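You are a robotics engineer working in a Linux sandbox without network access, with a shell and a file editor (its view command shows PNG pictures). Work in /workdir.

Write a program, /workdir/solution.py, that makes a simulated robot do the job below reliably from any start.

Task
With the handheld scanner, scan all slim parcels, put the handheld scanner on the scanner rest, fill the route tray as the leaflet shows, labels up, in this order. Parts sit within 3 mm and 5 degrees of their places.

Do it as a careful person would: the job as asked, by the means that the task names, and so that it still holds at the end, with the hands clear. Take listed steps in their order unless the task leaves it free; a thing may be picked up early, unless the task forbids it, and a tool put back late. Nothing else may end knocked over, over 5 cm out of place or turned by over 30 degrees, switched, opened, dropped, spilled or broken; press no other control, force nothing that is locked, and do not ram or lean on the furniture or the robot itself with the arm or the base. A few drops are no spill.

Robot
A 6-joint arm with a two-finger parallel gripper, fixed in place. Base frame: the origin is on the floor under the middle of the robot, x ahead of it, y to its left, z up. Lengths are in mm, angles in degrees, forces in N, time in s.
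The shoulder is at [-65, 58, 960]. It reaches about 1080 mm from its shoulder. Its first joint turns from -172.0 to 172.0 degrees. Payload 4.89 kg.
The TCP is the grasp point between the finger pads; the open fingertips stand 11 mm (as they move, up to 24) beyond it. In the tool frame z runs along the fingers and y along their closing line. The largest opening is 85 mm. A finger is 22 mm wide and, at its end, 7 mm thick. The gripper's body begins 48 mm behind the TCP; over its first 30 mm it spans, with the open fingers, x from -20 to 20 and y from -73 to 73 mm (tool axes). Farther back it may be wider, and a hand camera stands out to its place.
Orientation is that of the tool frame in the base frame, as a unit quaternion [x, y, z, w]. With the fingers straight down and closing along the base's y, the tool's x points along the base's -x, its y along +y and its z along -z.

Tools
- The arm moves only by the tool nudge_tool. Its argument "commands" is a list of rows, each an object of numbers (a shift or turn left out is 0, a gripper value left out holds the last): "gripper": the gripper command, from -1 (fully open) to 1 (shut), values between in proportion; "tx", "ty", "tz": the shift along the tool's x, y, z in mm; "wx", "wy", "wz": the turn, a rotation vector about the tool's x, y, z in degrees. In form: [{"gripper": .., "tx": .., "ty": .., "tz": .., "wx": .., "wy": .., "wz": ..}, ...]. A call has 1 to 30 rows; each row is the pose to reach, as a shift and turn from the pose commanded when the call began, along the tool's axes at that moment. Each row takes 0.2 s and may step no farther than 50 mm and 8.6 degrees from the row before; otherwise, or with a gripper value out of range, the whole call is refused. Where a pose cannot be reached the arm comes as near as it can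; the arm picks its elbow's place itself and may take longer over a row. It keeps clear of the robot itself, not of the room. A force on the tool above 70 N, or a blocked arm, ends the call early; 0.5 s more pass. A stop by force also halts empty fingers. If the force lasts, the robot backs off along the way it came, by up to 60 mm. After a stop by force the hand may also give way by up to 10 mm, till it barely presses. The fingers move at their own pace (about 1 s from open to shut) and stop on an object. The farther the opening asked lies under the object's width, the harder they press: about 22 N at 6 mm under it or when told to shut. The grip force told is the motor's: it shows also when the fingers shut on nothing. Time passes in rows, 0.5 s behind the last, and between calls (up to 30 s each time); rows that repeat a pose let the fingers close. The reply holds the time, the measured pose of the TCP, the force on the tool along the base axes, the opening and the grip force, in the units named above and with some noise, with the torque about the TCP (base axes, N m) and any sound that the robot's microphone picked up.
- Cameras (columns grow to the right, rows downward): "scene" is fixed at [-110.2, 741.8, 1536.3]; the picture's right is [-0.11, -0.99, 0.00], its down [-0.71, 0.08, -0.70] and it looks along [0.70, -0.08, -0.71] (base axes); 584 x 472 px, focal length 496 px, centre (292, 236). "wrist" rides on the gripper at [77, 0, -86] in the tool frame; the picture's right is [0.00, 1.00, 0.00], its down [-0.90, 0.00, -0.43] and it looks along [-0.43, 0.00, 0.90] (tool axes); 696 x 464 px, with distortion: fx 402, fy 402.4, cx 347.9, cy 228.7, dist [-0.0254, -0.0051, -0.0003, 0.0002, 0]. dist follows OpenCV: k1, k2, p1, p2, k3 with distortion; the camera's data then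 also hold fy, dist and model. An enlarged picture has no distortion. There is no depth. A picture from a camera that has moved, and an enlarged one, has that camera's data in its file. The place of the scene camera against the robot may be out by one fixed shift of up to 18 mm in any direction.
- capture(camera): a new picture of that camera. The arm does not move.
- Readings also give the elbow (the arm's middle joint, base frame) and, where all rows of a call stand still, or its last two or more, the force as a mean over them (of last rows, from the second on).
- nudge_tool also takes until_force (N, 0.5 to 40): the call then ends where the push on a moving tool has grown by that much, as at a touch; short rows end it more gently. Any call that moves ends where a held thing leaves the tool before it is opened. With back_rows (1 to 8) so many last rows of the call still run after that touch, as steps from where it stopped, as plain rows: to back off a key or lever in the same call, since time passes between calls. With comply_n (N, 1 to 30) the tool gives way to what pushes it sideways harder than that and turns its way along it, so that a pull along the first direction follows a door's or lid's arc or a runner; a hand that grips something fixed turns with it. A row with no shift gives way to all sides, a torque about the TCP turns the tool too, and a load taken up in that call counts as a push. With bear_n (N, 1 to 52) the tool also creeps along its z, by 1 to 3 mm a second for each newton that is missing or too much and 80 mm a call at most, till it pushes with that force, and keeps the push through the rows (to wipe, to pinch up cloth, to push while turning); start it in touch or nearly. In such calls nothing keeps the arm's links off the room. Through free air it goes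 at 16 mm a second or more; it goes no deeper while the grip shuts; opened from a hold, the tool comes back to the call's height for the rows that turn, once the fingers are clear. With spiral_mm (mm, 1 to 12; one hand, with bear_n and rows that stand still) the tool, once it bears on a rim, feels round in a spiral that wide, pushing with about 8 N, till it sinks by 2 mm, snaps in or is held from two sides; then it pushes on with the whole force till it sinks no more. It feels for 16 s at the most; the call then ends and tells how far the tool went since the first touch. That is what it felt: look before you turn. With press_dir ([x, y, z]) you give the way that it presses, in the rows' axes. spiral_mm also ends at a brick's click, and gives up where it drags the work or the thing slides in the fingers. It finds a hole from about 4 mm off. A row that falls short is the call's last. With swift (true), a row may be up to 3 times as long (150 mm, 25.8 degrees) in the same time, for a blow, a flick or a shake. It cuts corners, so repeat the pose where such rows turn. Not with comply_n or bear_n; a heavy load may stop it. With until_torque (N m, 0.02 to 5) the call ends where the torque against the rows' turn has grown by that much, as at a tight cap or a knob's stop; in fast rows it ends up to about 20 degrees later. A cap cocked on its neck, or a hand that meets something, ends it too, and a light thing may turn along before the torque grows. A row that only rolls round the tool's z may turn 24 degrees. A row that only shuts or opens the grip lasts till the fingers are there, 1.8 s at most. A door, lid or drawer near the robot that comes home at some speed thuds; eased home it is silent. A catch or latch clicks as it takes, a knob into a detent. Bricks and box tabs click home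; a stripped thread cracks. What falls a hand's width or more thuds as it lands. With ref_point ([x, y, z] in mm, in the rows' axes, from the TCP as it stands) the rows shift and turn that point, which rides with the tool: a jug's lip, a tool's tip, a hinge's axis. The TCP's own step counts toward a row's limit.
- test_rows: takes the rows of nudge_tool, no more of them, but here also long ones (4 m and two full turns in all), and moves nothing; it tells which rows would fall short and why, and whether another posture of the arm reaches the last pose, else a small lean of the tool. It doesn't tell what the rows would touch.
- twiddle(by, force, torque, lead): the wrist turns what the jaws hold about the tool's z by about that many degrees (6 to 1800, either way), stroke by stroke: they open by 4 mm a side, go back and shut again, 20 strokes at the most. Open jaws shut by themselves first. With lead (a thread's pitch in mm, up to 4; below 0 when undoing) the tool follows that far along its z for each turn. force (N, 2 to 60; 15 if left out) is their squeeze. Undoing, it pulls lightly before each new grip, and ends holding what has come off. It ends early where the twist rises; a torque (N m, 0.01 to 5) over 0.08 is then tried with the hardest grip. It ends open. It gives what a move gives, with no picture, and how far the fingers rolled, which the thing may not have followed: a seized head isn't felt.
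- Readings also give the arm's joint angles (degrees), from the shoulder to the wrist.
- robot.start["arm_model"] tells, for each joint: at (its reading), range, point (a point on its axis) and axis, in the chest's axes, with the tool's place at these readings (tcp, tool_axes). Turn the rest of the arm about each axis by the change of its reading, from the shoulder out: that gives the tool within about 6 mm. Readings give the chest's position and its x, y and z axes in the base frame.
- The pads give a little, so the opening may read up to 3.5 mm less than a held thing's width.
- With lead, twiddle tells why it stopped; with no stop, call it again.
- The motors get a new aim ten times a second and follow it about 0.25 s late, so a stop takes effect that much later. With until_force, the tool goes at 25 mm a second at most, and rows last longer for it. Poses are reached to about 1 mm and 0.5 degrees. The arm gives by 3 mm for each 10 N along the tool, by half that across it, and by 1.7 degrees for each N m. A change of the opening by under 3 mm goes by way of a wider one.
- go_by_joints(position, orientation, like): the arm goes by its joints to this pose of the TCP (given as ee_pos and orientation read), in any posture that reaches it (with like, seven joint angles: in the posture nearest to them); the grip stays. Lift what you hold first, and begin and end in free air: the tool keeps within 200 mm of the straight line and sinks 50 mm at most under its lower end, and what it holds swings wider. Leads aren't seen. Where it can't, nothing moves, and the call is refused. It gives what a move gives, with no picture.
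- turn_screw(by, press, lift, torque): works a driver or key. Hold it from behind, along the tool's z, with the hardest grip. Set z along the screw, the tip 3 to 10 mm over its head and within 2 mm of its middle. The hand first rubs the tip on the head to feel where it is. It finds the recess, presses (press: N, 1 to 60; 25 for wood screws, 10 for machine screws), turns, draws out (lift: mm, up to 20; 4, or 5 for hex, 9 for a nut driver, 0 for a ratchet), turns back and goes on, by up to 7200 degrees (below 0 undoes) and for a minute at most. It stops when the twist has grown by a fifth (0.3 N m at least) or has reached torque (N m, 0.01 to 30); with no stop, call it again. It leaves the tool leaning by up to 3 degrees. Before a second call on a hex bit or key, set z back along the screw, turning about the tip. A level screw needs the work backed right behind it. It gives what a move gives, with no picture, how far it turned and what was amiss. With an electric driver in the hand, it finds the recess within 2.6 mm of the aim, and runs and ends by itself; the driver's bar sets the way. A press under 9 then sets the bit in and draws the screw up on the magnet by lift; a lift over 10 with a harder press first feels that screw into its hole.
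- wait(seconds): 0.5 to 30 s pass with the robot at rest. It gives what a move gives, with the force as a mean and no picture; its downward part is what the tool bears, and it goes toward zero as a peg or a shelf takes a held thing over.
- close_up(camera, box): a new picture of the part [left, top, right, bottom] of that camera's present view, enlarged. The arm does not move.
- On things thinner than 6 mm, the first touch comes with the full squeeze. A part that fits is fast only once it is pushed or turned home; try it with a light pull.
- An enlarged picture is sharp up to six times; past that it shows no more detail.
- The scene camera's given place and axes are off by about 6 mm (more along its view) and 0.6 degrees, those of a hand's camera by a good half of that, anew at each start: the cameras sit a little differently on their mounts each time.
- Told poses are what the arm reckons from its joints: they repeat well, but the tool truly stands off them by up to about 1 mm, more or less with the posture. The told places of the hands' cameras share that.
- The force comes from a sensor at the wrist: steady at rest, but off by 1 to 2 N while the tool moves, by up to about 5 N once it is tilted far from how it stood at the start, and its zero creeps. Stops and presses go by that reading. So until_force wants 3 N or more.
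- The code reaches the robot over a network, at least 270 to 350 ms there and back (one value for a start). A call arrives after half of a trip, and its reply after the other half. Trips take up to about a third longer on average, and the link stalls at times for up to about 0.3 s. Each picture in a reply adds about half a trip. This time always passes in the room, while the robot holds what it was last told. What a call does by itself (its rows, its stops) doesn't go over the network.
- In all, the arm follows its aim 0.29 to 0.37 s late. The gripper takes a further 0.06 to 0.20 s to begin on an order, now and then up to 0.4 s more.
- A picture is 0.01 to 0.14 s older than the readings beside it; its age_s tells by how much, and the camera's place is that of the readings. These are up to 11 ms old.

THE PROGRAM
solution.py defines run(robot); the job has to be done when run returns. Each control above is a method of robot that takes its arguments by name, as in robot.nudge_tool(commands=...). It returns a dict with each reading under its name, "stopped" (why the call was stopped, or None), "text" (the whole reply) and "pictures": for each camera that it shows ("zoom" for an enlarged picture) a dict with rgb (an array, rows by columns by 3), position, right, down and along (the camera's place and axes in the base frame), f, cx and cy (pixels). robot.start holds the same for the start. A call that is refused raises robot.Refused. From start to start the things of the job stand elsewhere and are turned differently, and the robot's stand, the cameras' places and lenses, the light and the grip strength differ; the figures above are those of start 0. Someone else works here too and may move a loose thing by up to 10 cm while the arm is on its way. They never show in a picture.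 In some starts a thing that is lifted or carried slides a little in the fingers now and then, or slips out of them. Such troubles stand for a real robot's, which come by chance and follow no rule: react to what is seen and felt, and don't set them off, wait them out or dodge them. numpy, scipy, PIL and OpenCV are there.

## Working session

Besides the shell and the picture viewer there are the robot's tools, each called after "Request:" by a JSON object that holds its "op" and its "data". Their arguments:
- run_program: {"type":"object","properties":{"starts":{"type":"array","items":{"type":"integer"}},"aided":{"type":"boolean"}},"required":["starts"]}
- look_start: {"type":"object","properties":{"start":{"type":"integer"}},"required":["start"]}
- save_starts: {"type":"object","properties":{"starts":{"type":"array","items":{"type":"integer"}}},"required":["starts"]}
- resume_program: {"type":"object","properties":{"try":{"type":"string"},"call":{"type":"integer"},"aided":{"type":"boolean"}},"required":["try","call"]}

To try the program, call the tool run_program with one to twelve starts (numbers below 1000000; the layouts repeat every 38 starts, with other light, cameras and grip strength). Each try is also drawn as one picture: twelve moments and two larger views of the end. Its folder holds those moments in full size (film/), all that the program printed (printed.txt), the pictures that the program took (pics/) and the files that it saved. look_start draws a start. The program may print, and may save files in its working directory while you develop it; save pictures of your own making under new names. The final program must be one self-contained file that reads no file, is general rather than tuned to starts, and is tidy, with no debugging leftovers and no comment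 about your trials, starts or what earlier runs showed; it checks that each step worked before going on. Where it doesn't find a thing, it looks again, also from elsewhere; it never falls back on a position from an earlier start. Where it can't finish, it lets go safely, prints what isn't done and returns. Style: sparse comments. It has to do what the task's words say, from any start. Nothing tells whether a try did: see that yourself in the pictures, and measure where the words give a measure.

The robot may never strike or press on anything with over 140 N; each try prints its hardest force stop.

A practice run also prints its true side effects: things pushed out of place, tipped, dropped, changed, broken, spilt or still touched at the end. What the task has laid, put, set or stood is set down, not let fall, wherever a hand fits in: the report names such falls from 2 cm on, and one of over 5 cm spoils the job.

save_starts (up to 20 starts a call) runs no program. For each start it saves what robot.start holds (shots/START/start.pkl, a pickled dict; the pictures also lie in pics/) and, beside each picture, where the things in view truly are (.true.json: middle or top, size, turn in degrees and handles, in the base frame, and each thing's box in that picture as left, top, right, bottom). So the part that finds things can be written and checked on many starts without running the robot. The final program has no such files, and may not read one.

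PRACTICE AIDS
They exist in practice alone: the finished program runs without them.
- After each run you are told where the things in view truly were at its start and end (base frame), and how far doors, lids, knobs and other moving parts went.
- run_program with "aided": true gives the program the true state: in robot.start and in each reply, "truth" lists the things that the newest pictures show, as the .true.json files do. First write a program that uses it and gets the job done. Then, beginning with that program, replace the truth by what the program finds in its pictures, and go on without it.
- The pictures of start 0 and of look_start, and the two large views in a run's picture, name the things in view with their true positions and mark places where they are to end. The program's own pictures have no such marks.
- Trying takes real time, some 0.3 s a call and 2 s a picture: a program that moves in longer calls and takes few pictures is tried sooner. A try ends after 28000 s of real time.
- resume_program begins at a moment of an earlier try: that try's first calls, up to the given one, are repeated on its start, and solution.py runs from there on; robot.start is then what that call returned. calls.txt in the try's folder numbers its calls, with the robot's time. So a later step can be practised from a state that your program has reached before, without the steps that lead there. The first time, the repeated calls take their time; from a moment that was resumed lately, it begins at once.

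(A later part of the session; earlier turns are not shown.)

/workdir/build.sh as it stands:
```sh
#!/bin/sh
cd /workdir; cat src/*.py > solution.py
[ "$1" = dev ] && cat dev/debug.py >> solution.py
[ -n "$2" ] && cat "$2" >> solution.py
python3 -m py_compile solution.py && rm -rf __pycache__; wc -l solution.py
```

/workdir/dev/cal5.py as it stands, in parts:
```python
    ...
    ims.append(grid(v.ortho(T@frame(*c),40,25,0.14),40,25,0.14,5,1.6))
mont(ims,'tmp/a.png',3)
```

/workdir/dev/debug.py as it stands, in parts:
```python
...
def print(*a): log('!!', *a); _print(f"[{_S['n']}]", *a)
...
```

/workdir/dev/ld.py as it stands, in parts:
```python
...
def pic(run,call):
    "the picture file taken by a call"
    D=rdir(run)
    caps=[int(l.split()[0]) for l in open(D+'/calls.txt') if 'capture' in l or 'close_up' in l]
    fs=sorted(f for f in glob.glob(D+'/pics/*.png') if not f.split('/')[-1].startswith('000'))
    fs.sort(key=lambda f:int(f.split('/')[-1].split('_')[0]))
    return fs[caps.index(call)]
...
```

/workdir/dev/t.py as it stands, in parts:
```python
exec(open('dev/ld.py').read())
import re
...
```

```bash
cd /workdir && cat src/40_job.py
```

```text
# ---------------------------------------------------------------- the job

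Grip = namedtuple("Grip", "closing holding")  # the tool in the thing's frame, before and after it is lifted
Task = namedtuple("Task", "thing grips place")
CRUISE = DESK + 92
ATTEMPTS = 8


class Place(namedtuple("Place", "holder local")):
    """A pose that goes along with a holder or, without one, is fixed."""

    @property
    def pose(self):
        return self.holder.pose @ self.local if self.holder else self.local


def make_grip(thing, depth, offset=0.0, tilt=0.0, side=0.0, askew=0.0):
    """Fingertips `depth` below the top, `offset` from the middle; the hand tilts along the length, or askew across it."""
    tip = frame(offset, 0, 11 * np.sin(np.radians(tilt)) - depth)
    hand = frame(yaw=side) @ DOWN @ pitch(tilt) @ frame(z=-fingertip(thing.size[1]))
    return Grip(tip @ roll(askew) @ hand, tip @ hand)


def grips_for(thing, depths, offsets, tilts, askews=(0,)):
    """All these grips from both sides, the plainest first."""
    options = sorted(product(depths, offsets, tilts, (0, 180), askews), key=lambda o: (
        (depths[0] - o[0]) / 3 + abs(o[1]) / 10 + abs(o[2] - tilts[0]) / 12 + abs(o[4]) / 2.5))
    return [make_grip(thing, *option) for option in options]


class Job:
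    def __init__(self, robot):
        self.robot, self.arm = robot, Arm(robot)
        self.tray, self.stand = Tray("route tray"), Stand("stand")
        self.scanner = Scanner("scanner", SCANNER)
        self.dividers = [Divider(f"divider {n + 1}", DIVIDER) for n in range(len(SLOTS))]
        self.card = Card("route card", CARD)
        self.parcels = [Parcel(code) for code in PARCELS]
        self.stand.parts = {divider: frame(*spot, DIVIDER[2] + 0.7) for divider, spot in zip(self.dividers, DIVIDER_RACK)}
        self.stand.parts[self.card] = frame(*CARD_RACK, CARD[2] + 0.7)
        self.load = self.held = self.origin = self.way = None
        self.scanned = set()

    # -------- getting about

    def travel(self, goal):
        """Goes high enough and by way of the tray's middle line, away from what stands at the back."""
        arm, above, ends = self.arm, [], []
        if near(arm.pose, goal, 30, 10):
            return arm.move(goal)
        hanging = hand_points(arm.opening)
        if self.load:
            hanging = np.vstack([hanging, apply(self.held, self.load.hull())])
        for pose in (arm.pose, goal):
            behind = max(0.0, between(self.tray.pose, pose)[1, 3])
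            rise = max(0.0, CRUISE - apply(pose, hanging)[:, 2].min())
            above.append(raised(pose, rise))
            ends.append(frame(*(-behind * self.tray.pose[:2, 1])) @ above[-1])
        path = [drawn_in(above[0]), *swing(*ends), drawn_in(above[1])]
        if rise < 4:
            return arm.move(*path, goal)
        arm.move(*path)
        if arm.feel(goal, 5.0, 8.0) > 3:
            self.check_stop()
            arm.move(path[-1], step=10)
            raise Trouble("the way down is blocked")

    def tool_for(self, pose):
        return pose @ np.linalg.inv(self.held)

    def view_over(self, spot, height=340.0):
        """A wide view of the desk round a point given in the tray's frame."""
        goal = self.tray.pose @ frame(spot[0], spot[1] - height / 4, height, 90) @ DOWN
        self.travel(drawn_in(goal))
        view = self.arm.view()
        if self.load:
            view.hide(apply(self.arm.pose @ self.held, self.load.hull()))
        return view

    # -------- finding

    def holder_of(self, thing):
        return next((holder for holder in (self.tray, self.stand) if thing in holder.parts), None)

    def file(self, thing):
        """Notes in which holder a thing lies, if in any."""
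        for holder in (self.tray, self.stand):
            holder.parts.pop(thing, None)
            if holder.pose is not None and np.all(np.abs(between(holder.pose, thing.pose)[:2, 3]) < (140, 128)):
                holder.parts[thing] = between(holder.pose, thing.pose)

    def spot_in(self, view, thing, spot):
        """Looks for a thing in a picture, round a point given in the tray's frame."""
        if isinstance(thing, Sheet):
            for other in (self.card, *self.dividers):
                if other is not thing:
                    view.hide(apply(other.pose, other.hull()))
        found = any(thing.find(view, self.tray.pose @ frame(*spot, level - TRAY_FLOOR)) for level in thing.levels())
        if found and not isinstance(thing, Holder):
            self.file(thing)
        return found

    def locate(self, thing, hint=None):
        """Looks for a thing where it was last seen or is to be expected, then all over the desk."""
        holder = self.holder_of(thing)
        if holder:
            self.locate(holder)
            del holder.parts[thing]
        x, y = between(self.tray.pose, thing.pose)[:2, 3] if hint is None else hint
        spots = sorted(product(range(-450, 451, 150), (-80, 35)), key=lambda spot: np.hypot(spot[0] - x, spot[1] - y))
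        for spot in [(x, min(y, 35))] + spots:
            view = self.view_over(spot)
            if self.spot_in(view, thing, spot):
                if isinstance(thing, Parcel):
                    self.update_parcels(view, spot, thing)
                return view
        raise Trouble(f"the {thing.name} was not found")

    def update_parcels(self, view, spot, found):
        for parcel in self.parcels:
            if parcel is not found and not self.holder_of(parcel) and (parcel.pose is None or not parcel.track(view)):
                self.spot_in(view, parcel, spot)

    def find_tray(self):
        for _ in range(3):
            scene = View(self.robot.capture(camera="scene")["pictures"]["scene"])
            for _, pose in self.tray.candidates(scene, frame(550, 350, TRAY_FLOOR), 600, range(0, 180, 6))[:3]:
                outward = pose[:2, 3] - ARM_ROOT[:2]
                if not 350 < np.linalg.norm(outward) < 1000:
                    continue
                self.tray.pose = pose if outward @ pose[:2, 1] > 0 else pose @ frame(yaw=180)
                view = self.view_over((0, 0), 390)
                if self.tray.find(view, self.tray.pose, FREE):
                    self.tray.pose = self.tray.facing(view, self.tray.pose)
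                    return
        raise Trouble("the route tray was not found")

    def calibrate_camera(self):
        """Finds the tray and, from four views of it, how the camera really sits on the hand."""
        for _ in range(3):
            self.find_tray()
            views, poses = [], []
            for turn, x, height in ((-140, -40, 190), (-50, 40, 110), (50, -40, 190), (140, 40, 110)):
                above = self.tray.pose @ frame(x, -20, height) @ DOWN
                self.travel(drawn_in(frame(*above[:3, 3], posture(above)[1] + turn) @ DOWN))
                views.append(self.arm.view())
                start = next((pose for _, pose in self.tray.candidates(views[-1], self.tray.pose, 30)), self.tray.pose)
                poses.append(fit(views[-1], start, self.tray.edges, FREE, (10.0, 5.0, 3.0)).pose)
            mount, pose = calibrate(views, poses, self.tray.pose, self.tray.labels())
            checks = [fit(view, pose, self.tray.edges) for view in views]
            if all(check.share > 0.6 and near(check.pose, pose, 1.5, 0.5) for check in checks):
                self.arm.mount, self.tray.pose = mount, pose
                return
        raise Trouble("the hand camera could not be calibrated")

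    def survey(self):
        self.calibrate_camera()
        for parcel in self.parcels:
            if parcel.pose is None:
                self.locate(parcel, (-330, 0))
        view = self.locate(self.stand, (350, -30))
        rest = (between(self.tray.pose, self.stand.pose) @ frame(*REST))[:2, 3]
        if not self.spot_in(view, self.scanner, rest):
            self.locate(self.scanner, rest)

    # -------- taking and setting down

    def solids(self, without):
        things = [self.scanner, self.card, *self.dividers, *self.parcels]
        return ([(thing.pose, thing.size) for thing in things if thing is not without]
                + [(holder.pose @ place, size) for holder in (self.tray, self.stand) for place, size in holder.fixtures])

    def choose(self, thing, grips, place):
        """The first grip and way in that the arm reaches with the hand clear of the other things."""
        hand, solids = hand_points(min(thing.size[1] + thing.spare, FULL_OPENING)), self.solids(thing)
        for margin, way, grip in product((2.5, 0.0), thing.ways_in(place.local), grips):
            tools = (thing.pose @ grip.closing, place.holder.pose @ way @ grip.holding)
            if all(reachable(raised(tool, up)) for tool in tools for up in (thing.lift, 0)):
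                points = np.vstack([apply(tool, hand) for tool in tools])
                if all(box_distance(points, *solid).min() > margin for solid in solids):
                    return grip, way
        raise Trouble("no grip is within reach")

    def look_at(self, thing):
        """Measures a thing near the hand, and the holder that it lies in."""
        view, holder = self.arm.view(), self.holder_of(thing)
        if holder:
            holder.track(view)
        if not thing.track(view):
            return False
        self.file(thing)
        return True

    def approach(self, thing, grips, place):
        """Brings the open hand over a thing, ready for a grip that suits the place."""
        for _ in range(3):
            planned = thing.pose
            grip, self.way = self.choose(thing, grips, place)
            self.travel(raised(planned @ grip.closing, thing.lift))
            self.arm.grip(thing.size[1] + thing.spare)
            if not self.look_at(thing):
                self.locate(thing)
            elif near(planned, thing.pose, 10, 5):
                return grip
        raise Trouble("it is not where it was seen")

    def take(self, thing, grip):
        arm, seen = self.arm, thing.pose
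        goal = seen @ grip.closing
        hover = raised(goal, thing.lift)
        arm.settle(hover)
        if arm.feel(goal, 5.0, 5.0) > 2.5 or not thing.track(arm.view(), free=FLAT) or not near(seen, thing.pose, 2.5, 3):
            arm.move(hover)
            raise Trouble("the fingers did not get round it")
        along, _, up = between(arm.pose @ np.linalg.inv(grip.closing), seen)[:3, 3]
        arm.grip(0)
        source = self.holder_of(thing)
        self.origin = Place(source, source.parts.pop(thing)) if source else Place(None, seen)
        self.load, self.held = thing, np.linalg.inv(grip.holding) @ frame(along, 0, up)
        arm.move(raised(arm.aim, 6), hover, step=12)
        self.check_hold()

    def holds(self):
        return self.arm.opening > max(1.2, self.load.size[1] - 6)

    def check_hold(self):
        """Measures how the load sits in the fingers; returns the view of what lies round it."""
        arm, thing = self.arm, self.load
        view = arm.view()
        if not self.holds() or not thing.track_in_hand(view, arm.pose @ self.held):
            raise Trouble("it has slipped")
        self.held = between(arm.pose, thing.pose)
        view.hide(apply(thing.pose, thing.hull()))
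        return view

    def carry_over(self, place):
        """Brings the load over a place, checking on both."""
        def hover():
            return raised(self.tool_for(place.pose), self.load.lift)

        for _ in range(4):
            self.travel(hover())
            if not place.holder.track(self.check_hold()):
                self.locate(place.holder)
            elif near(self.arm.pose, hover(), 15, 5):
                return
        raise Trouble(f"the {place.holder.name} is not where it was seen")

    def set_down(self, target, stages=()):
        """Lowers the load until it rests, and lets go. It has to pass the stages without a touch."""
        arm, thing = self.arm, self.load
        hover = raised(self.tool_for(target), thing.lift)
        arm.settle(hover)
        for height, step in stages:
            if arm.feel(self.tool_for(target @ frame(z=height)), step) > 2.5:
                self.check_stop()
                arm.move(hover, step=10)
                raise Trouble("it met something on the way down")
        below = self.tool_for(target @ frame(z=-6))
        if arm.feel(below, 2.0, 6.0) > 7.5:
            self.check_stop()
            arm.feel(below, 2.0, 10.0)
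        arm.grip(thing.size[1] + thing.spare)
        self.load, thing.pose = None, target
        arm.move(raised(arm.aim, 20), hover, step=15)

    def check_stop(self):
        if "left the tool" in (self.arm.stopped or ""):
            raise Trouble("it has slipped out")

    def deliver(self, place):
        thing, way = self.load, Place(place.holder, self.way)
        self.carry_over(way)
        self.set_down(way.pose, thing.descent)
        thing.pose = place.holder.pose @ frame(*place.local[:3, 3], yaw_of(self.way))
        self.file(thing)
        if not self.look_at(thing):
            raise Trouble("it is not seen in its place")

    def put_back(self):
        """Sets the load down where it was taken from, however it hangs in the fingers."""
        thing, origin = self.load, self.origin
        self.travel(raised(self.tool_for(origin.pose), thing.lift))
        self.set_down(origin.pose)
        self.file(thing)

    def recover(self, thing):
        """After a hitch: goes on with a load that is seen in the fingers, or else looks for the thing anew."""
        arm = self.arm
        if self.load:
            arm.grip(0)
            if not self.holds():
                thing.pose, self.load = arm.pose @ self.held, None
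                arm.grip(FULL_OPENING)
            elif isinstance(thing, Sheet) or not thing.track_in_hand(arm.view(), arm.pose @ self.held):
                self.put_back()
            else:
                self.held = between(arm.pose, thing.pose)
                return
        self.locate(thing)

    def persist(self, thing, attempt, failure):
        """Repeats an attempt until it tells of success."""
        hitch = False
        for _ in range(ATTEMPTS):
            try:
                if hitch:
                    self.recover(thing)
                hitch = False
                if attempt():
                    return
            except Trouble as trouble:
                print(f"{thing.name}: {trouble}")
                hitch = True
        raise Trouble(failure)

    def put(self, thing, grips, place):
        def attempt():
            if not self.load:
                grip = self.approach(thing, grips, place)
                if thing.sits_at(place.pose):
                    return True
                self.take(thing, grip)
            self.deliver(place)
            return thing.sits_at(place.pose)

        self.persist(thing, attempt, f"the {thing.name} could not be put in its place")

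    def arrange(self, tasks):
        for task in tasks:
            self.put(*task)
        self.inspect(tasks)

    def inspect(self, tasks):
        """Looks from above whether the things of one holder are still in their places, and mends what is not."""
        view = self.locate(tasks[0].place.holder)
        amiss = [task for task in tasks if not (task.thing.track(view, task.thing.pose, FLAT)
                                                and task.thing.sits_at(task.place.pose, 2.0))]
        for task in amiss:
            self.put(*task)

    def stand_clear(self):
        """Sets down whatever is held and raises the hand."""
        arm = self.arm
        if self.load and self.holds():
            with suppress(Trouble):
                self.put_back()
        if self.load and self.holds():
            arm.feel(raised(arm.pose, DESK - arm.pose[2, 3]), 5.0, 6.0)
            arm.grip(self.load.size[1] + self.load.spare)
        arm.follow([drawn_in(raised(arm.pose, max(0.0, CRUISE + 150 - arm.pose[2, 3])))], 20.0)

    # -------- the steps

    def scanner_task(self, holder, local):
        return Task(self.scanner, grips_for(self.scanner, (17,), (-14,), (0, 15, 30)), Place(holder, frame(*local)))

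    def aim_at(self, parcel):
        """Brings the beam down on a label, flat at first so that it reads no other; returns the code read."""
        label, along_row = parcel.pose[:3, 3], yaw_of(self.tray.pose) + 180
        for (slope, distance), turn in product(((52, 120), (47, 160), (43, 200), (41, 250)), (0, -30, -55, -75)):
            poses = [frame(*label, along_row + turn) @ pitch(angle) @ frame(-distance - SCANNER[0] / 2, 0, 9)
                     for angle in np.linspace(20, slope, 4)]
            if all(reachable(self.tool_for(pose)) for pose in poses):
                self.travel(self.tool_for(poses[0]))
                self.arm.move(*map(self.tool_for, poses[1:]), step=20)
                view = self.arm.view()
                self.scanner.track(view, self.arm.pose @ self.held, GRIPPED)
                return self.scanner.shown_code(view)
        raise Trouble("its label is out of reach")

    def scan(self, parcel):
        """The side keys give one read for each grip. The scanner is regripped in the empty tray,
        whose wall keeps the beam off the labels of other parcels."""
        scanner, _, parking = task = self.scanner_task(self.tray, PARKING)
        if self.load or not near(parking.pose, scanner.pose, 8, 5):
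            self.put(*task)
        if parcel.code not in self.scanned:
            self.take(scanner, self.approach(scanner, [make_grip(scanner, 17, 18.5, 35, 180)], parking))
            self.scanned.add(self.aim_at(parcel))
            self.deliver(parking)
        if parcel.code not in self.scanned:
            self.locate(parcel)
        return parcel.code in self.scanned

    def scan_parcels(self):
        for parcel in self.parcels:
            self.persist(self.scanner, partial(self.scan, parcel), f"the {parcel.name} could not be scanned")

    def return_scanner(self):
        self.put(*self.scanner_task(self.stand, REST))

    def insert_dividers(self):
        self.arrange([Task(divider, grips_for(divider, (15, 9), (0, -15, 15, -30, 30), (20, 35)),
                           Place(self.tray, frame(*slot, DIVIDER[2]))) for divider, slot in zip(self.dividers, SLOTS)])

    def insert_card(self):
        pocket = Place(self.tray, frame(*POCKET, TRAY_DEPTH - POCKET_DEPTH + CARD[2]))
        self.put(self.card, grips_for(self.card, (22,), (0,), (20, 35)), pocket)

    def place_parcels(self):
        tasks = []
        for parcel in self.parcels:
            depth = min(24, parcel.size[2] - TRAY_DEPTH - 4)
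            grips = grips_for(parcel, (depth, depth - 4), (0, -12, 12, -24, 24), (0, 12, 24, 35), (0, -4, 4, -8, 8, -12, 12))
            tasks.append(Task(parcel, grips, Place(self.tray, frame(*parcel.kind.cell, parcel.size[2]))))
        self.arrange(tasks)

    def check_scanner(self):
        self.inspect([self.scanner_task(self.stand, REST)])


def run(robot):
    job = Job(robot)
    steps = [("find the things", job.survey), ("scan the parcels", job.scan_parcels),
             ("put the scanner on its rest", job.return_scanner), ("insert the dividers", job.insert_dividers),
             ("insert the route card", job.insert_card), ("put the parcels in the tray", job.place_parcels),
             ("check that the scanner is still on its rest", job.check_scanner)]
    for number, (_, step) in enumerate(steps):
        try:
            step()
        except (Trouble, robot.Refused) as trouble:
            print(f"Stopped: {trouble}. Not done: " + "; ".join(name for name, _ in steps[number:]) + ".")
            break
    job.stand_clear()
```

```bash
cd /workdir && ./lg 025_start7 30 85; echo ==========; ./lg 025_start6 105 150
```

```text
 [30] track divider 1 ok d=[-0. 0.34 0. -0. 0. -0. ] share=1.00 n=37 at [750.13 192.3 832.98 -58.88]
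 [32] feel step 5.0 left [-0.18 -0.65 0.18] F=[-0.1 1.5 1.2] w=4.0
 [37 t=89] STOP row 5: touch F=[-0.2 1.9 2.2] at [670.1 239.3 795.4] w=4.0
 [37] feel step 2.0 left [-0.18 0.35 9.88] F=[-0.2 1.9 2.2] w=4.0
 [38 t=91] STOP row 4: touch F=[0.2 2.2 2.1] at [670.2 239.3 795.4] w=4.0
 [38] feel step 2.0 left [-0.08 0.35 9.88] F=[0.2 2.2 2.1] w=4.0
 [41] shut w=0.0 f=17.1
!! divider 1: FAKE drop
 [43] shut w=0.0 f=17.4
 [46] track divider 1 ok d=[-6.16 0.39 0. 0. 0. -0.06] share=0.95 n=45 at [648.98 233.7 784. -33.89]
 [46 t=108] choose: divider 1 grip [ 8.36 0. 11.73] z [-0.34 0. -0.94] x -0.9 place [-72. 38. 30. 0. 0. 0.]
 [48] feel step 5.0 left [-0.42 -0.34 -0.03] F=[-0.7 1.8 1.5] w=85.2
 [50] track divider 1 ok d=[-9.57 5.71 7.41 0. 0. -0.65] share=0.50 n=27 at [644.22 243.78 791.41 -34.54]
 [50 t=118] choose: divider 1 grip [ 8.36 0. 11.73] z [-0.34 0. -0.94] x -0.9 place [-72. 38. 30. 0. 0. 0.]
 [53] track divider 1 ok d=[-1.2 1.41 0.69 0. 0. -0.05] share=0.42 n=40 at [644.03 245.62 792.1 -34.59]
 [56] feel step 5.0 left [-0.12 0.03 0.17] F=[-0.2 1.2 1.5] w=15.2
!! divider 1: the fingers did not get round it
 [60] track divider 1 ok d=[1.15 0.08 0. 0. 0. 0.14] share=0.50 n=45 at [656.2 226.7 784. -33.75]
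 [60 t=134] choose: divider 1 grip [ 8.36 0. 11.73] z [-0.34 0. -0.94] x -0.9 place [-72. 38. 30. 0. 0. 0.]
 [62] feel step 5.0 left [-0.25 0.44 0.17] F=[-0.5 1.7 1. ] w=15.2
 [64] track divider 1 FAIL d=[ 2.55 -5.7 -8.86 0. 0. 7.03] share=0.12 n=8 at [655.15 220.54 775.14 -26.72]
 [66] track divider 1 ok d=[ 1.25 -0.48 0. 0. 0. -0.17] share=0.50 n=45 at [656.98 225.61 784. -33.69]
 [66 t=149] choose: divider 1 grip [ 8.36 0. 11.73] z [-0.34 0. -0.94] x -0.9 place [-72. 38. 30. 0. 0. 0.]
 [68] feel step 5.0 left [ 0.06 -0.47 -0.13] F=[-0.4 2.1 1.7] w=15.2
 [72] track divider 1 ok d=[ 0.15 -0.04 0. 0. 0. 0.2 ] share=0.67 n=46 at [657.08 225.49 784. -33.72]
 [72 t=163] choose: divider 1 grip [ 8.36 0. 11.73] z [-0.34 0. -0.94] x -0.9 place [-72. 38. 30. 0. 0. 0.]
 [74] feel step 5.0 left [-0.44 -0.25 0.37] F=[-0.4 1.9 0.8] w=15.2
 [78] track divider 1 ok d=[1.31 0.07 0. 0. 0. 0.15] share=0.50 n=45 at [656.97 225.66 784. -33.71]
!! divider 1: it is not where it was seen
 [80] track divider 1 ok d=[1.51 0.02 0. 0. 0. 0.08] share=0.50 n=45 at [656.98 225.67 784. -33.7 ]
 [80 t=180] choose: divider 1 grip [ 8.36 0. 11.73] z [-0.34 0. -0.94] x -0.9 place [-72. 38. 30. 0. 0. 0.]
 [82] feel step 5.0 left [-0.44 0.17 0.17] F=[-0.1 2.1 1.5] w=15.2
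==========
 [105] track divider 3 ok d=[-0.05 -0.02 0. 0. -0. -0.01] share=1.00 n=83 at [811.67 169.9 788.23 -54.73]
 [106] shut w=4.0 f=26.9
 [108] track divider 3 ok d=[ 0. -0.35 0. -0. 0. 0. ] share=1.00 n=37 at [811.71 169.89 833.23 -54.39]
 [110] feel step 5.0 left [-0.13 0.21 -0.1 ] F=[-0.8 -0.5 1.2] w=4.0
 [112 t=246] STOP row 12: touch F=[-0.3 -0.5 0.7] at [624.9 333. 826. ] w=4.0
 [112] feel step 2.0 left [ 0.17 -0.09 33.8 ] F=[-0.3 -0.5 0.7] w=4.0
 [113 t=249] STOP row 12: touch F=[ 0.6 -1.1 1.7] at [626. 332.5 810.5] w=4.0
 [113] feel step 2.0 left [ 1.27 -0.59 18.3 ] F=[ 0.6 -1.1 1.7] w=4.0
 [116] shut w=0.0 f=25.3
!! divider 3: FAKE drop
 [118] shut w=0.0 f=25.0
 [121] track divider 3 FAIL d=[ 0.55 0.15 0. 0. -0. 1. ] share=0.17 n=44 at [510.76 396.91 784. -48.78]
 [121] track divider 3 FAIL d=[-0.74 0.83 0. 0. -0. -1. ] share=0.33 n=38 at [520.27 355.75 784. -48.28]
 [121] track divider 3 ok d=[-1.12 -0.02 0. 0. -0. -1.18] share=0.50 n=40 at [536.68 336.72 784. -48.46]
 [121 t=266] choose: divider 3 grip [ 8.36 0. 17.73] z [-0.34 0. -0.94] x -0.9 place [72. 38. 30. 0. 0. 0.]
 [123] feel step 5.0 left [-0.62 0.54 -0.33] F=[-0.2 -0.4 1.2] w=84.8
 [125] track divider 3 FAIL d=[-0. 1.14 -1.95 0. -0. -0.66] share=0.12 n=13 at [537.53 337.48 782.05 -49.12]
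 [127] track divider 3 ok d=[ 1.49 -0.34 0. 0. -0. -0.28] share=0.50 n=35 at [542.48 347.79 784. -49.08]
 [127 t=282] choose: divider 3 grip [23.36 0. 11.73] z [-0.34 0. -0.94] x -0.9 place [72. 38. 30. 0. 0. 0.]
 [129] feel step 5.0 left [-0.58 0.66 -0.33] F=[-0.3 -0.3 1.3] w=14.7
 [131] track route tray ok d=[ 0.21 0.24 0. 0. -0. 0.06] share=0.56 n=186 at [626.02 437.88 756. -48.82]
 [133] track route tray ok d=[-0.3 0.07 0. 0. -0. -0.02] share=0.76 n=500 at [625.87 438.15 756. -48.84]
 [135] track divider 3 ok d=[ 0.35 0.78 0. 0. -0. 0.02] share=0.50 n=45 at [543.26 359.96 784. -48.84]
 [135 t=301] choose: divider 3 grip [23.36 0. 11.73] z [-0.34 0. -0.94] x -0.9 place [72. 38. 30. 0. 0. 0.]
 [137] feel step 5.0 left [ 0.06 -0.07 -0.13] F=[-0.2 -0.1 1.4] w=14.7
 [139] track route tray ok d=[ 0.24 -0.36 0. 0. -0. -0.01] share=0.77 n=247 at [625.76 437.73 756. -48.85]
 [139] track divider 3 FAIL d=[-0.07 -0.5 -0.55 0. -0. -0.08] share=0.33 n=89 at [542.71 359.28 783.45 -48.93]
 [141] track route tray ok d=[-0.42 0.52 0. 0. -0. -0.01] share=0.90 n=563 at [625.87 438.39 756. -48.86]
 [143] track divider 3 ok d=[-4.47 -0.27 0. 0. -0. -0.09] share=0.50 n=46 at [540.09 363.42 784. -48.85]
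!! divider 3: it is not where it was seen
 [145] track route tray ok d=[ 0.26 -0.14 0. 0. -0. -0.01] share=0.87 n=552 at [625.94 438.11 756. -48.87]
 [147] track divider 3 ok d=[-0.37 -0.71 0. 0. -0. -0.75] share=0.50 n=33 at [533.34 335.72 784. -49.5 ]
 [147 t=328] choose: divider 3 grip [ 8.36 0. 17.73] z [-0.34 0. -0.94] x -0.9 place [72. 38. 30. 0. 0. 0.]
 [149] feel step 5.0 left [0.54 0.14 0.27] F=[0.2 0. 0.9] w=14.7
```

```bash
cd /workdir && mkdir -p tmp && cat mont.py && python3 - <<'E'
exec(open('dev/ld.py').read())
ims=[]
for r,cs in (('025_start7',(46,50,57,60)),('025_start6',(121,125,127,141))):
    for c in cs:
        try:
            im=cv2.imread(pic(r,c)); cv2.putText(im,f'{r} {c}',(5,20),0,.7,(0,0,255),2); ims.append(im)
        except Exception as e: print(r,c,e)
rows=[np.hstack(ims[i:i+2]) for i in range(0,len(ims)-1,2)]
cv2.imwrite('tmp/a.png',np.vstack(rows))
E
```

```text
import sys, cv2, numpy as np
def mont(files, out, cols=2, scale=1.0):
    ims=[cv2.imread(f) if isinstance(f,str) else f for f in files]
    ims=[cv2.resize(i,None,fx=scale,fy=scale,interpolation=cv2.INTER_CUBIC if scale>1 else cv2.INTER_AREA) for i in ims]
    h=max(i.shape[0] for i in ims); w=max(i.shape[1] for i in ims)
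    rows=(len(ims)+cols-1)//cols
    M=np.zeros((rows*h,cols*w,3),np.uint8)
    for k,i in enumerate(ims):
        if i.ndim==2: i=cv2.cvtColor(i,cv2.COLOR_GRAY2BGR)
        M[k//cols*h:k//cols*h+i.shape[0],k%cols*w:k%cols*w+i.shape[1]]=i
    cv2.imwrite(out,M)
if __name__=='__main__':
    mont(sys.argv[4:],sys.argv[1],int(sys.argv[2]),float(sys.argv[3]))
```

View /workdir/tmp/a.png

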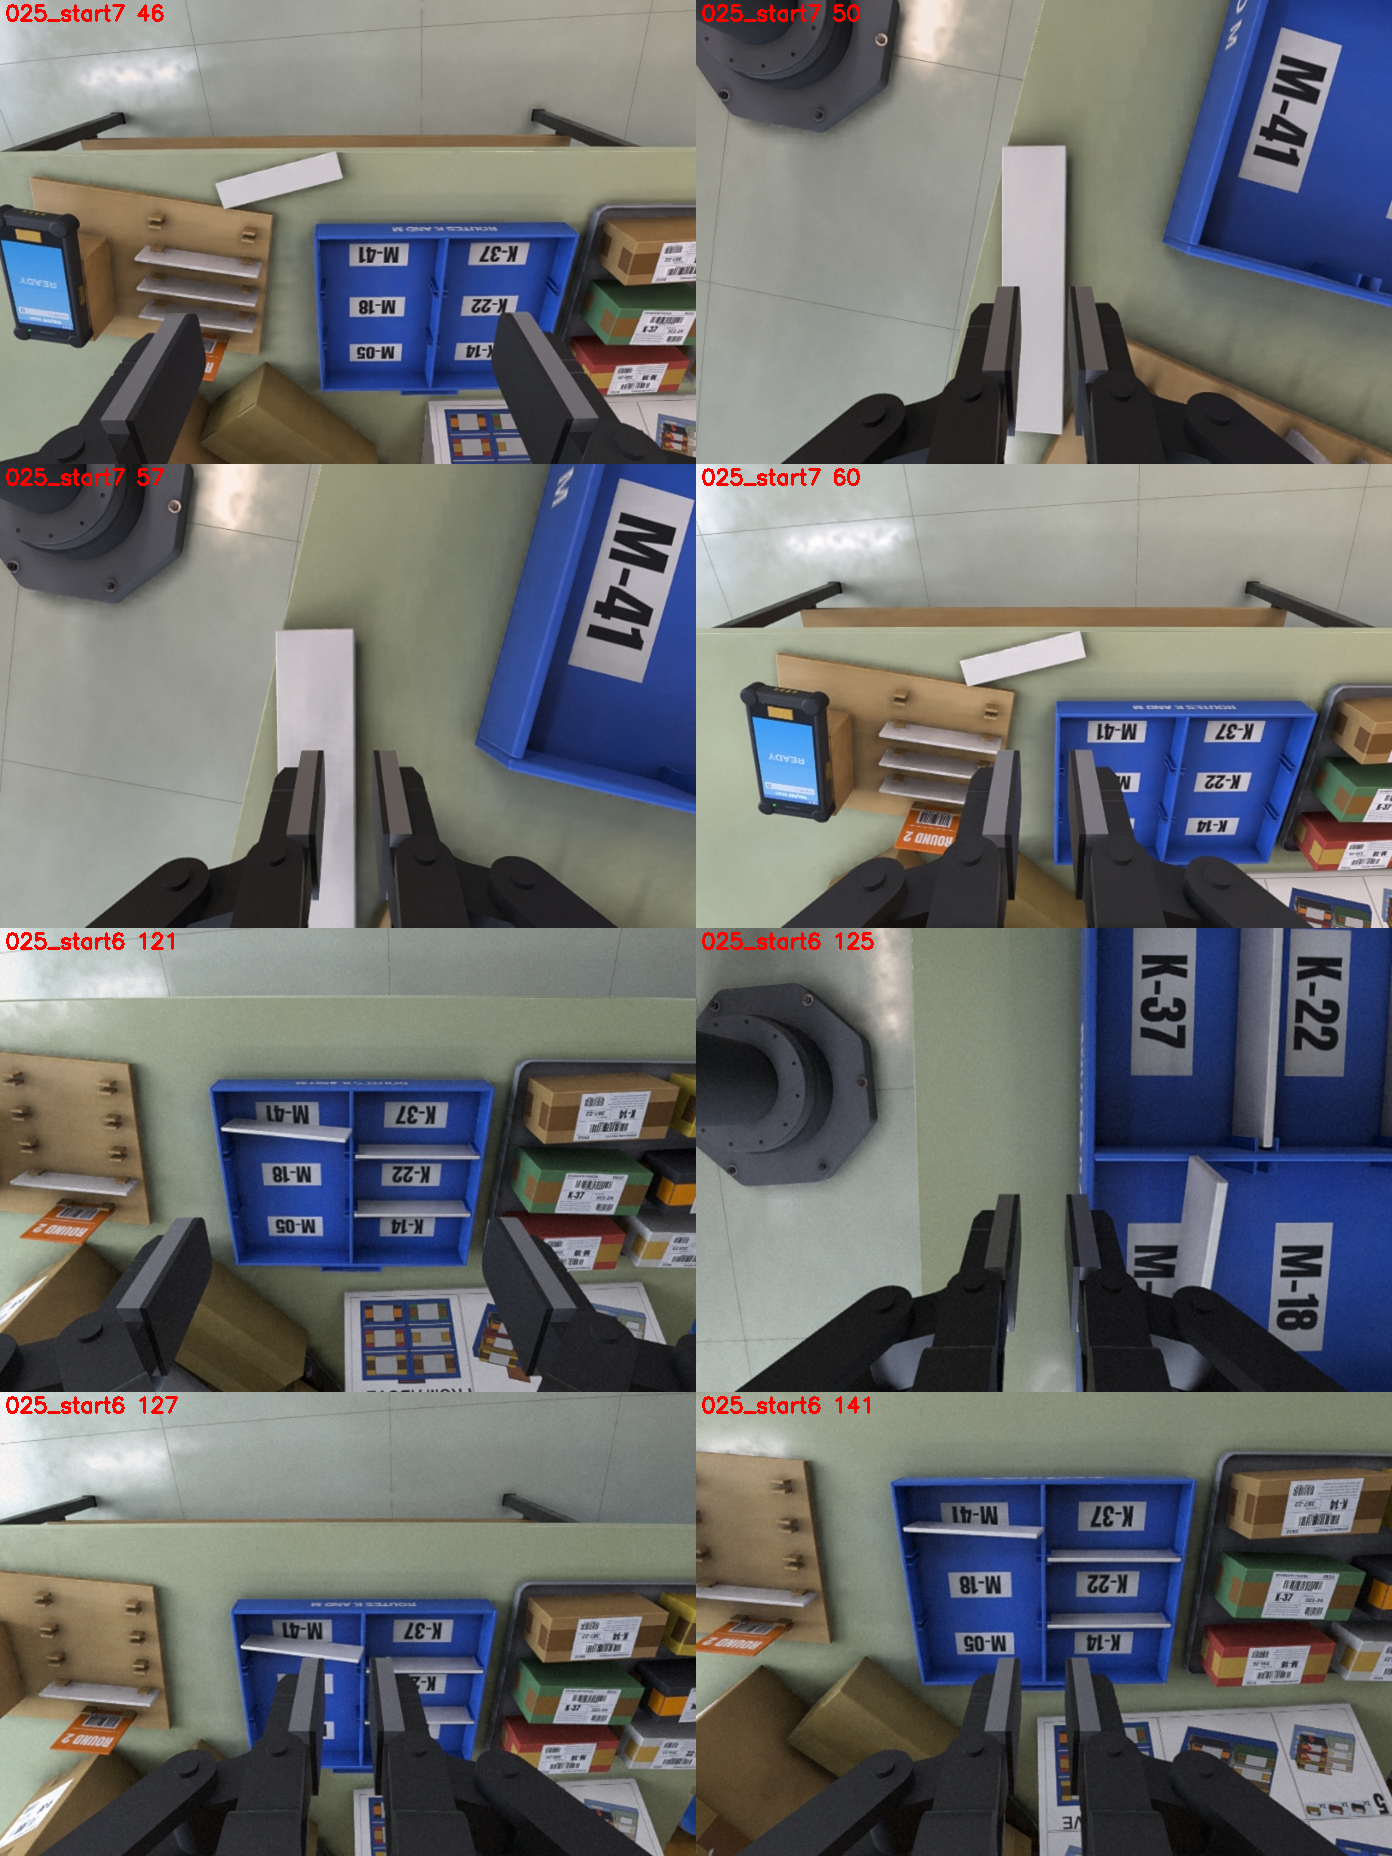

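```bash
cd /workdir && ./build.sh dev
```

```text
1209 solution.py
```

Request:
{"op": "run_program", "data": {"starts": [0,10,12,15,1,2], "aided": true}}

```text
start 0: the program ran to its end; ended at 1334 s after 679 calls; force stops 0; side effects: none; picture: runs/026_start0/film.png
truly, at the start (base frame, mm): handheld scanner middle [883.0, 237.0, 820.0], turned -42.0 degrees; scanner rest top [883.0, 237.0, 810.0], turned -42.0 degrees; slim parcel middle [386.0, 708.0, 783.0], turned -46.0 degrees; slim parcel middle [415.0, 936.0, 780.0], turned -51.0 degrees; slim parcel middle [450.0, 765.0, 785.0], turned 129.0 degrees; slim parcel middle [285.0, 822.0, 781.0], turned -52.0 degrees; slim parcel middle [515.0, 821.0, 782.0], turned -47.0 degrees; slim parcel middle [350.0, 879.0, 784.0], turned 134.0 degrees; white divider middle [729.0, 291.0, 774.0], turned -42.0 degrees; white divider middle [756.0, 320.0, 774.0], turned -42.0 degrees; white divider middle [783.0, 350.0, 774.0], turned -42.0 degrees; white divider middle [810.0, 380.0, 774.0], turned -42.0 degrees; orange route card middle [836.0, 410.0, 796.0], turned -42.0 degrees
truly, at the end (base frame, mm): handheld scanner middle [883.0, 237.0, 820.0], turned -41.0 degrees; scanner rest top [883.0, 236.0, 810.0], turned -41.0 degrees; slim parcel middle [635.0, 683.0, 785.0], turned -49.0 degrees; slim parcel middle [578.0, 633.0, 782.0], turned -47.0 degrees; slim parcel middle [521.0, 583.0, 787.0], turned -49.0 degrees; slim parcel middle [731.0, 575.0, 783.0], turned -49.0 degrees; slim parcel middle [673.0, 525.0, 784.0], turned -49.0 degrees; slim parcel middle [614.0, 476.0, 786.0], turned -49.0 degrees; white divider middle [607.0, 659.0, 771.0], turned -48.0 degrees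; white divider middle [550.0, 608.0, 771.0], turned -49.0 degrees; white divider middle [702.0, 550.0, 771.0], turned -48.0 degrees; white divider middle [643.0, 501.0, 771.0], turned -49.0 degrees; orange route card middle [715.0, 658.0, 799.0], turned -49.0 degrees; front scan key middle [844.0, 192.0, 829.0], slid to -0.0 (shut 0.0, open 1.0); right scan key middle [919.0, 221.0, 820.0], slid to -0.0 (shut 0.0, open 1.0); left scan key middle [863.0, 270.0, 820.0], slid to -0.0 (shut 0.0, open 1.0)
truly, parts that move: front scan key slides from 0 (shut) to 1 (open) mm: -0 at the start, -0 to -0 on the way, -0 at the end; left scan key slides from 0 (shut) to 1 (open) mm: -0 at the start, -0 to 1.2 on the way, -0 at the end; right scan key slides from 0 (shut) to 1 (open) mm: -0 at the start, -0 to 1.2 on the way, -0 at the end; scanner power key slides from 0 (shut) to 1 (open) mm: -0 at the start, -0 to -0 on the way, -0 at the end
[23] scanner: the way down is blocked
[310] divider 4: it met something on the way down
[345] divider 4: it met something on the way down
[380] divider 4: it met something on the way down
[415] divider 4: it met something on the way down
[447] divider 4: it met something on the way down
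[678] Stopped: the route tray was not found. Not done: put the parcels in the tray; check that the scanner is still on its rest.

start 10: the program ran to its end; ended at 1059 s after 509 calls; force stops 0; side effects: none; picture: runs/026_start10/film.png
truly, at the start (base frame, mm): handheld scanner middle [895.0, 185.0, 820.0], turned -48.0 degrees; scanner rest top [895.0, 186.0, 810.0], turned -48.0 degrees; slim parcel middle [421.0, 672.0, 783.0], turned -46.0 degrees; slim parcel middle [450.0, 900.0, 780.0], turned -51.0 degrees; slim parcel middle [486.0, 729.0, 785.0], turned 129.0 degrees; slim parcel middle [321.0, 787.0, 781.0], turned -52.0 degrees; slim parcel middle [550.0, 786.0, 782.0], turned -47.0 degrees; slim parcel middle [385.0, 843.0, 784.0], turned 134.0 degrees; white divider middle [747.0, 254.0, 774.0], turned -48.0 degrees; white divider middle [777.0, 281.0, 774.0], turned -48.0 degrees; white divider middle [807.0, 308.0, 774.0], turned -48.0 degrees; white divider middle [836.0, 335.0, 774.0], turned -48.0 degrees; orange route card middle [866.0, 362.0, 796.0], turned -48.0 degrees
truly, at the end (base frame, mm): handheld scanner middle [895.0, 186.0, 820.0], turned -48.0 degrees; scanner rest top [895.0, 185.0, 810.0], turned -48.0 degrees; slim parcel middle [671.0, 648.0, 785.0], turned -49.0 degrees; slim parcel middle [766.0, 541.0, 783.0], turned -49.0 degrees; slim parcel middle [708.0, 489.0, 784.0], turned -49.0 degrees; slim parcel middle [651.0, 439.0, 786.0], turned -49.0 degrees; white divider middle [737.0, 515.0, 771.0], turned -49.0 degrees; white divider middle [680.0, 465.0, 771.0], turned -48.0 degrees; orange route card middle [750.0, 623.0, 799.0], turned -49.0 degrees; front scan key middle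 [851.0, 146.0, 829.0], slid to -0.0 (shut 0.0, open 1.0); right scan key middle [929.0, 166.0, 820.0], slid to -0.0 (shut 0.0, open 1.0); left scan key middle [878.0, 221.0, 820.0], slid to -0.0 (shut 0.0, open 1.0); wooden parts stand middle [847.0, 263.0, 780.0], turned -48.0 degrees; big parcel middle [1093.0, 403.0, 988.0], turned -21.0 degrees
truly, parts that move: front scan key slides from 0 (shut) to 1 (open) mm: -0 at the start, -0 to -0 on the way, -0 at the end; right scan key slides from 0 (shut) to 1 (open) mm: -0 at the start, -0 to 1.3 on the way, -0 at the end; left scan key slides from 0 (shut) to 1 (open) mm: -0 at the start, -0 to 1.3 on the way, -0 at the end; scanner power key slides from 0 (shut) to 1 (open) mm: -0 at the start, -0 to -0 on the way, -0 at the end
[23] scanner: the way down is blocked
[508] Stopped: the route tray was not found. Not done: put the parcels in the tray; check that the scanner is still on its rest.

start 12: the program ran to its end; ended at 1231 s after 577 calls; force stops 0; side effects: none; picture: runs/026_start12/film.png
truly, at the start (base frame, mm): handheld scanner middle [903.0, 191.0, 820.0], turned -46.0 degrees; scanner rest top [903.0, 192.0, 810.0], turned -46.0 degrees; slim parcel middle [367.0, 624.0, 779.0], turned 132.0 degrees; slim parcel middle [450.0, 900.0, 780.0], turned -51.0 degrees; slim parcel middle [467.0, 709.0, 785.0], turned -60.0 degrees; slim parcel middle [321.0, 787.0, 781.0], turned -52.0 degrees; slim parcel middle [550.0, 786.0, 782.0], turned -47.0 degrees; slim parcel middle [385.0, 843.0, 784.0], turned 134.0 degrees; white divider middle [753.0, 255.0, 774.0], turned -46.0 degrees; white divider middle [782.0, 283.0, 774.0], turned -46.0 degrees; white divider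 middle [810.0, 311.0, 774.0], turned -46.0 degrees; white divider middle [839.0, 339.0, 774.0], turned -46.0 degrees; orange route card middle [868.0, 367.0, 796.0], turned -46.0 degrees; blue route tray middle [665.0, 547.0, 768.0], turned -49.0 degrees
truly, at the end (base frame, mm): handheld scanner middle [906.0, 181.0, 820.0], turned -42.0 degrees; scanner rest top [906.0, 180.0, 810.0], turned -42.0 degrees; slim parcel middle [367.0, 624.0, 779.0], turned 132.0 degrees; slim parcel middle [615.0, 593.0, 782.0], turned -51.0 degrees; slim parcel middle [556.0, 548.0, 787.0], turned -49.0 degrees; slim parcel middle [321.0, 787.0, 781.0], turned -52.0 degrees; slim parcel middle [550.0, 786.0, 782.0], turned -47.0 degrees; slim parcel middle [385.0, 843.0, 784.0], turned 134.0 degrees; white divider middle [643.0, 623.0, 771.0], turned -49.0 degrees; white divider middle [585.0, 574.0, 771.0], turned -49.0 degrees; white divider middle [737.0, 515.0, 771.0], turned -48.0 degrees; white divider middle [681.0, 465.0, 771.0], turned -49.0 degrees; orange route card middle [753.0, 623.0, 799.0], turned -49.0 degrees; blue route tray middle [665.0, 547.0, 768.0], turned -49.0 degrees; grey inbound tray middle [436.0, 786.0, 756.0], turned -49.0 degrees
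truly, parts that move: front scan key slides from 0 (shut) to 1 (open) mm: -0 at the start, -0 to -0 on the way, -0 at the end; right scan key slides from 0 (shut) to 1 (open) mm: -0 at the start, -0 to 1.3 on the way, -0 at the end; left scan key slides from 0 (shut) to 1 (open) mm: -0 at the start, -0 to 1.3 on the way, -0 at the end; scanner power key slides from 0 (shut) to 1 (open) mm: -0 at the start, -0 to -0 on the way, -0 at the end
[77] scanner: the arm stopped short (stopped in row 6: the held thing left the tool; the commanded pose is now the measured one)
[300] divider 4: it has slipped
[451] parcel K-22: it is not where it was seen
[476] parcel K-22: it is not where it was seen
[501] parcel K-22: it is not where it was seen
[526] parcel K-22: it is not where it was seen
[551] parcel K-22: it is not where it was seen
[576] parcel K-22: it is not where it was seen
[576] Stopped: the parcel K-22 could not be put in its place. Not done: put the parcels in the tray; check that the scanner is still on its rest.

start 15: the program ran to its end; ended at 1018 s after 502 calls; force stops 0; side effects: none; picture: runs/026_start15/film.png
truly, at the start (base frame, mm): handheld scanner middle [921.0, 122.0, 820.0], turned -54.0 degrees; scanner rest top [921.0, 122.0, 810.0], turned -54.0 degrees; slim parcel middle [456.0, 637.0, 783.0], turned -46.0 degrees; slim parcel middle [485.0, 865.0, 780.0], turned -51.0 degrees; slim parcel middle [521.0, 694.0, 785.0], turned 129.0 degrees; slim parcel middle [356.0, 751.0, 781.0], turned -52.0 degrees; slim parcel middle [585.0, 751.0, 782.0], turned -47.0 degrees; slim parcel middle [420.0, 808.0, 784.0], turned 134.0 degrees; white divider middle [782.0, 206.0, 774.0], turned -54.0 degrees; white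 divider middle [814.0, 230.0, 774.0], turned -54.0 degrees; white divider middle [846.0, 253.0, 774.0], turned -54.0 degrees; white divider middle [879.0, 277.0, 774.0], turned -54.0 degrees; orange route card middle [911.0, 300.0, 796.0], turned -54.0 degrees; front scan key middle [873.0, 87.0, 829.0], slid to -0.0 (shut 0.0, open 1.0)
truly, at the end (base frame, mm): handheld scanner middle [921.0, 122.0, 820.0], turned -54.0 degrees; scanner rest top [921.0, 122.0, 810.0], turned -54.0 degrees; slim parcel middle [706.0, 613.0, 785.0], turned -49.0 degrees; slim parcel middle [650.0, 563.0, 782.0], turned 132.0 degrees; slim parcel middle [592.0, 512.0, 787.0], turned -49.0 degrees; slim parcel middle [802.0, 505.0, 783.0], turned -49.0 degrees; slim parcel middle [744.0, 454.0, 784.0], turned -49.0 degrees; slim parcel middle [688.0, 403.0, 786.0], turned -49.0 degrees; white divider middle [677.0, 587.0, 771.0], turned -49.0 degrees; white divider middle [621.0, 537.0, 771.0], turned -49.0 degrees; white divider middle [773.0, 479.0, 771.0], turned -49.0 degrees; white divider middle [715.0, 430.0, 771.0], turned -48.0 degrees; orange route card middle [786.0, 587.0, 799.0], turned -49.0 degrees; front scan key middle [873.0, 87.0, 829.0], slid to -0.0 (shut 0.0, open 1.0); right scan key middle [952.0, 99.0, 820.0], slid to -0.0 (shut 0.0, open 1.0); left scan key middle [908.0, 159.0, 820.0], slid to -0.0 (shut 0.0, open 1.0)
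truly, parts that move: front scan key slides from 0 (shut) to 1 (open) mm: -0 at the start, -0 to -0 on the way, -0 at the end; left scan key slides from 0 (shut) to 1 (open) mm: -0 at the start, -0 to 1.2 on the way, -0 at the end; right scan key slides from 0 (shut) to 1 (open) mm: -0 at the start, -0 to 1.2 on the way, -0 at the end; scanner power key slides from 0 (shut) to 1 (open) mm: -0 at the start, -0 to -0 on the way, -0 at the end
[23] scanner: the way down is blocked
[501] Stopped: the route tray was not found. Not done: put the parcels in the tray; check that the scanner is still on its rest.

start 1: the program ran to its end; ended at 1219 s after 568 calls; force stops 0; side effects: none; picture: runs/026_start1/film.png
truly, at the start (base frame, mm): handheld scanner middle [805.0, 125.0, 820.0], turned -50.0 degrees; scanner rest top [805.0, 125.0, 810.0], turned -50.0 degrees; slim parcel middle [350.0, 602.0, 783.0], turned -46.0 degrees; slim parcel middle [379.0, 830.0, 780.0], turned -51.0 degrees; slim parcel middle [415.0, 659.0, 785.0], turned 129.0 degrees; slim parcel middle [250.0, 716.0, 781.0], turned -52.0 degrees; slim parcel middle [479.0, 715.0, 782.0], turned -47.0 degrees; slim parcel middle [314.0, 773.0, 784.0], turned 134.0 degrees; white divider middle [660.0, 200.0, 774.0], turned -50.0 degrees; white divider middle [691.0, 225.0, 774.0], turned -50.0 degrees; white divider middle [721.0, 251.0, 774.0], turned -50.0 degrees; white divider middle [752.0, 277.0, 774.0], turned -50.0 degrees; orange route card middle [782.0, 302.0, 796.0], turned -50.0 degrees; front scan key middle [759.0, 87.0, 829.0], slid to -0.0 (shut 0.0, open 1.0); left scan key middle [790.0, 161.0, 820.0], slid to -0.0 (shut 0.0, open 1.0); wooden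 parts stand middle [760.0, 205.0, 780.0], turned -50.0 degrees
truly, at the end (base frame, mm): slim parcel middle [350.0, 602.0, 783.0], turned -46.0 degrees; slim parcel middle [379.0, 830.0, 780.0], turned -51.0 degrees; slim parcel middle [487.0, 477.0, 787.0], turned -49.0 degrees; slim parcel middle [250.0, 716.0, 781.0], turned -52.0 degrees; slim parcel middle [479.0, 715.0, 782.0], turned -47.0 degrees; slim parcel middle [314.0, 773.0, 784.0], turned 134.0 degrees; white divider middle [572.0, 553.0, 771.0], turned -49.0 degrees; white divider middle [514.0, 503.0, 771.0], turned -49.0 degrees; white divider middle [667.0, 445.0, 771.0], turned -49.0 degrees; white divider middle [610.0, 394.0, 771.0], turned -49.0 degrees; orange route card middle [682.0, 553.0, 799.0], turned -49.0 degrees; grey inbound tray middle [365.0, 716.0, 756.0], turned -49.0 degrees
truly, parts that move: front scan key slides from 0 (shut) to 1 (open) mm: -0 at the start, -0 to -0 on the way, -0 at the end; left scan key slides from 0 (shut) to 1 (open) mm: -0 at the start, -0 to 1.3 on the way, -0 at the end; right scan key slides from 0 (shut) to 1 (open) mm: -0 at the start, -0 to 1.3 on the way, -0 at the end; scanner power key slides from 0 (shut) to 1 (open) mm: -0 at the start, -0 to -0 on the way, -0 at the end
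[219] scanner: the arm stopped short (stopped in row 6: the held thing left the tool; the commanded pose is now the measured one)
[406] parcel K-22: it is not where it was seen
[429] parcel K-22: it is not where it was seen
[452] parcel K-22: it is not where it was seen
[475] parcel K-22: it is not where it was seen
[498] parcel K-22: it is not where it was seen
[521] parcel K-22: it is not where it was seen
[544] parcel K-22: it is not where it was seen
[567] parcel K-22: it is not where it was seen
[567] Stopped: the parcel K-22 could not be put in its place. Not done: put the parcels in the tray; check that the scanner is still on its rest.

start 2: the program ran to its end; ended at 1141 s after 559 calls; force stops 0; side effects: none; picture: runs/026_start2/film.png
truly, at the start (base frame, mm): handheld scanner middle [889.0, 64.0, 820.0], turned -47.0 degrees; scanner rest top [889.0, 64.0, 810.0], turned -47.0 degrees; slim parcel middle [386.0, 566.0, 783.0], turned -46.0 degrees; slim parcel middle [415.0, 794.0, 780.0], turned -51.0 degrees; slim parcel middle [450.0, 623.0, 785.0], turned 129.0 degrees; slim parcel middle [285.0, 681.0, 781.0], turned -52.0 degrees; slim parcel middle [515.0, 680.0, 782.0], turned -47.0 degrees; slim parcel middle [350.0, 737.0, 784.0], turned 134.0 degrees; white divider middle [740.0, 130.0, 774.0], turned -47.0 degrees; white divider middle [769.0, 158.0, 774.0], turned -47.0 degrees; white divider middle [798.0, 185.0, 774.0], turned -47.0 degrees; white divider middle [827.0, 213.0, 774.0], turned -47.0 degrees; orange route card middle [856.0, 240.0, 796.0], turned -47.0 degrees; grey inbound tray middle [400.0, 680.0, 756.0], turned -49.0 degrees
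truly, at the end (base frame, mm): handheld scanner middle [888.0, 64.0, 820.0], turned -47.0 degrees; scanner rest top [889.0, 64.0, 810.0], turned -47.0 degrees; slim parcel middle [637.0, 542.0, 785.0], turned -49.0 degrees; slim parcel middle [580.0, 492.0, 782.0], turned -48.0 degrees; slim parcel middle [523.0, 442.0, 787.0], turned -48.0 degrees; slim parcel middle [731.0, 435.0, 783.0], turned -48.0 degrees; slim parcel middle [674.0, 384.0, 784.0], turned -49.0 degrees; slim parcel middle [617.0, 334.0, 786.0], turned -49.0 degrees; white divider middle [607.0, 517.0, 771.0], turned -49.0 degrees; white divider middle [550.0, 467.0, 771.0], turned -49.0 degrees; white divider middle [702.0, 409.0, 771.0], turned -49.0 degrees; white divider middle [645.0, 358.0, 771.0], turned -49.0 degrees; orange route card middle [717.0, 517.0, 799.0], turned -49.0 degrees; front scan key middle [846.0, 23.0, 829.0], slid to -0.0 (shut 0.0, open 1.0); left scan key middle [872.0, 99.0, 820.0], slid to -0.0 (shut 0.0, open 1.0); right scan key middle [923.0, 45.0, 820.0], slid to -0.0 (shut 0.0, open 1.0)
truly, parts that move: front scan key slides from 0 (shut) to 1 (open) mm: -0 at the start, -0 to -0 on the way, -0 at the end; left scan key slides from 0 (shut) to 1 (open) mm: -0 at the start, -0 to 1.2 on the way, -0 at the end; right scan key slides from 0 (shut) to 1 (open) mm: -0 at the start, -0 to 1.2 on the way, -0 at the end; scanner power key slides from 0 (shut) to 1 (open) mm: -0 at the start, -0 to -0 on the way, -0 at the end
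[19] scanner: no grip is within reach
[27] scanner: the way down is blocked
[496] parcel M-05: the fingers did not get round it
[558] Stopped: the route tray was not found. Not done: put the parcels in the tray; check that the scanner is still on its rest.
```

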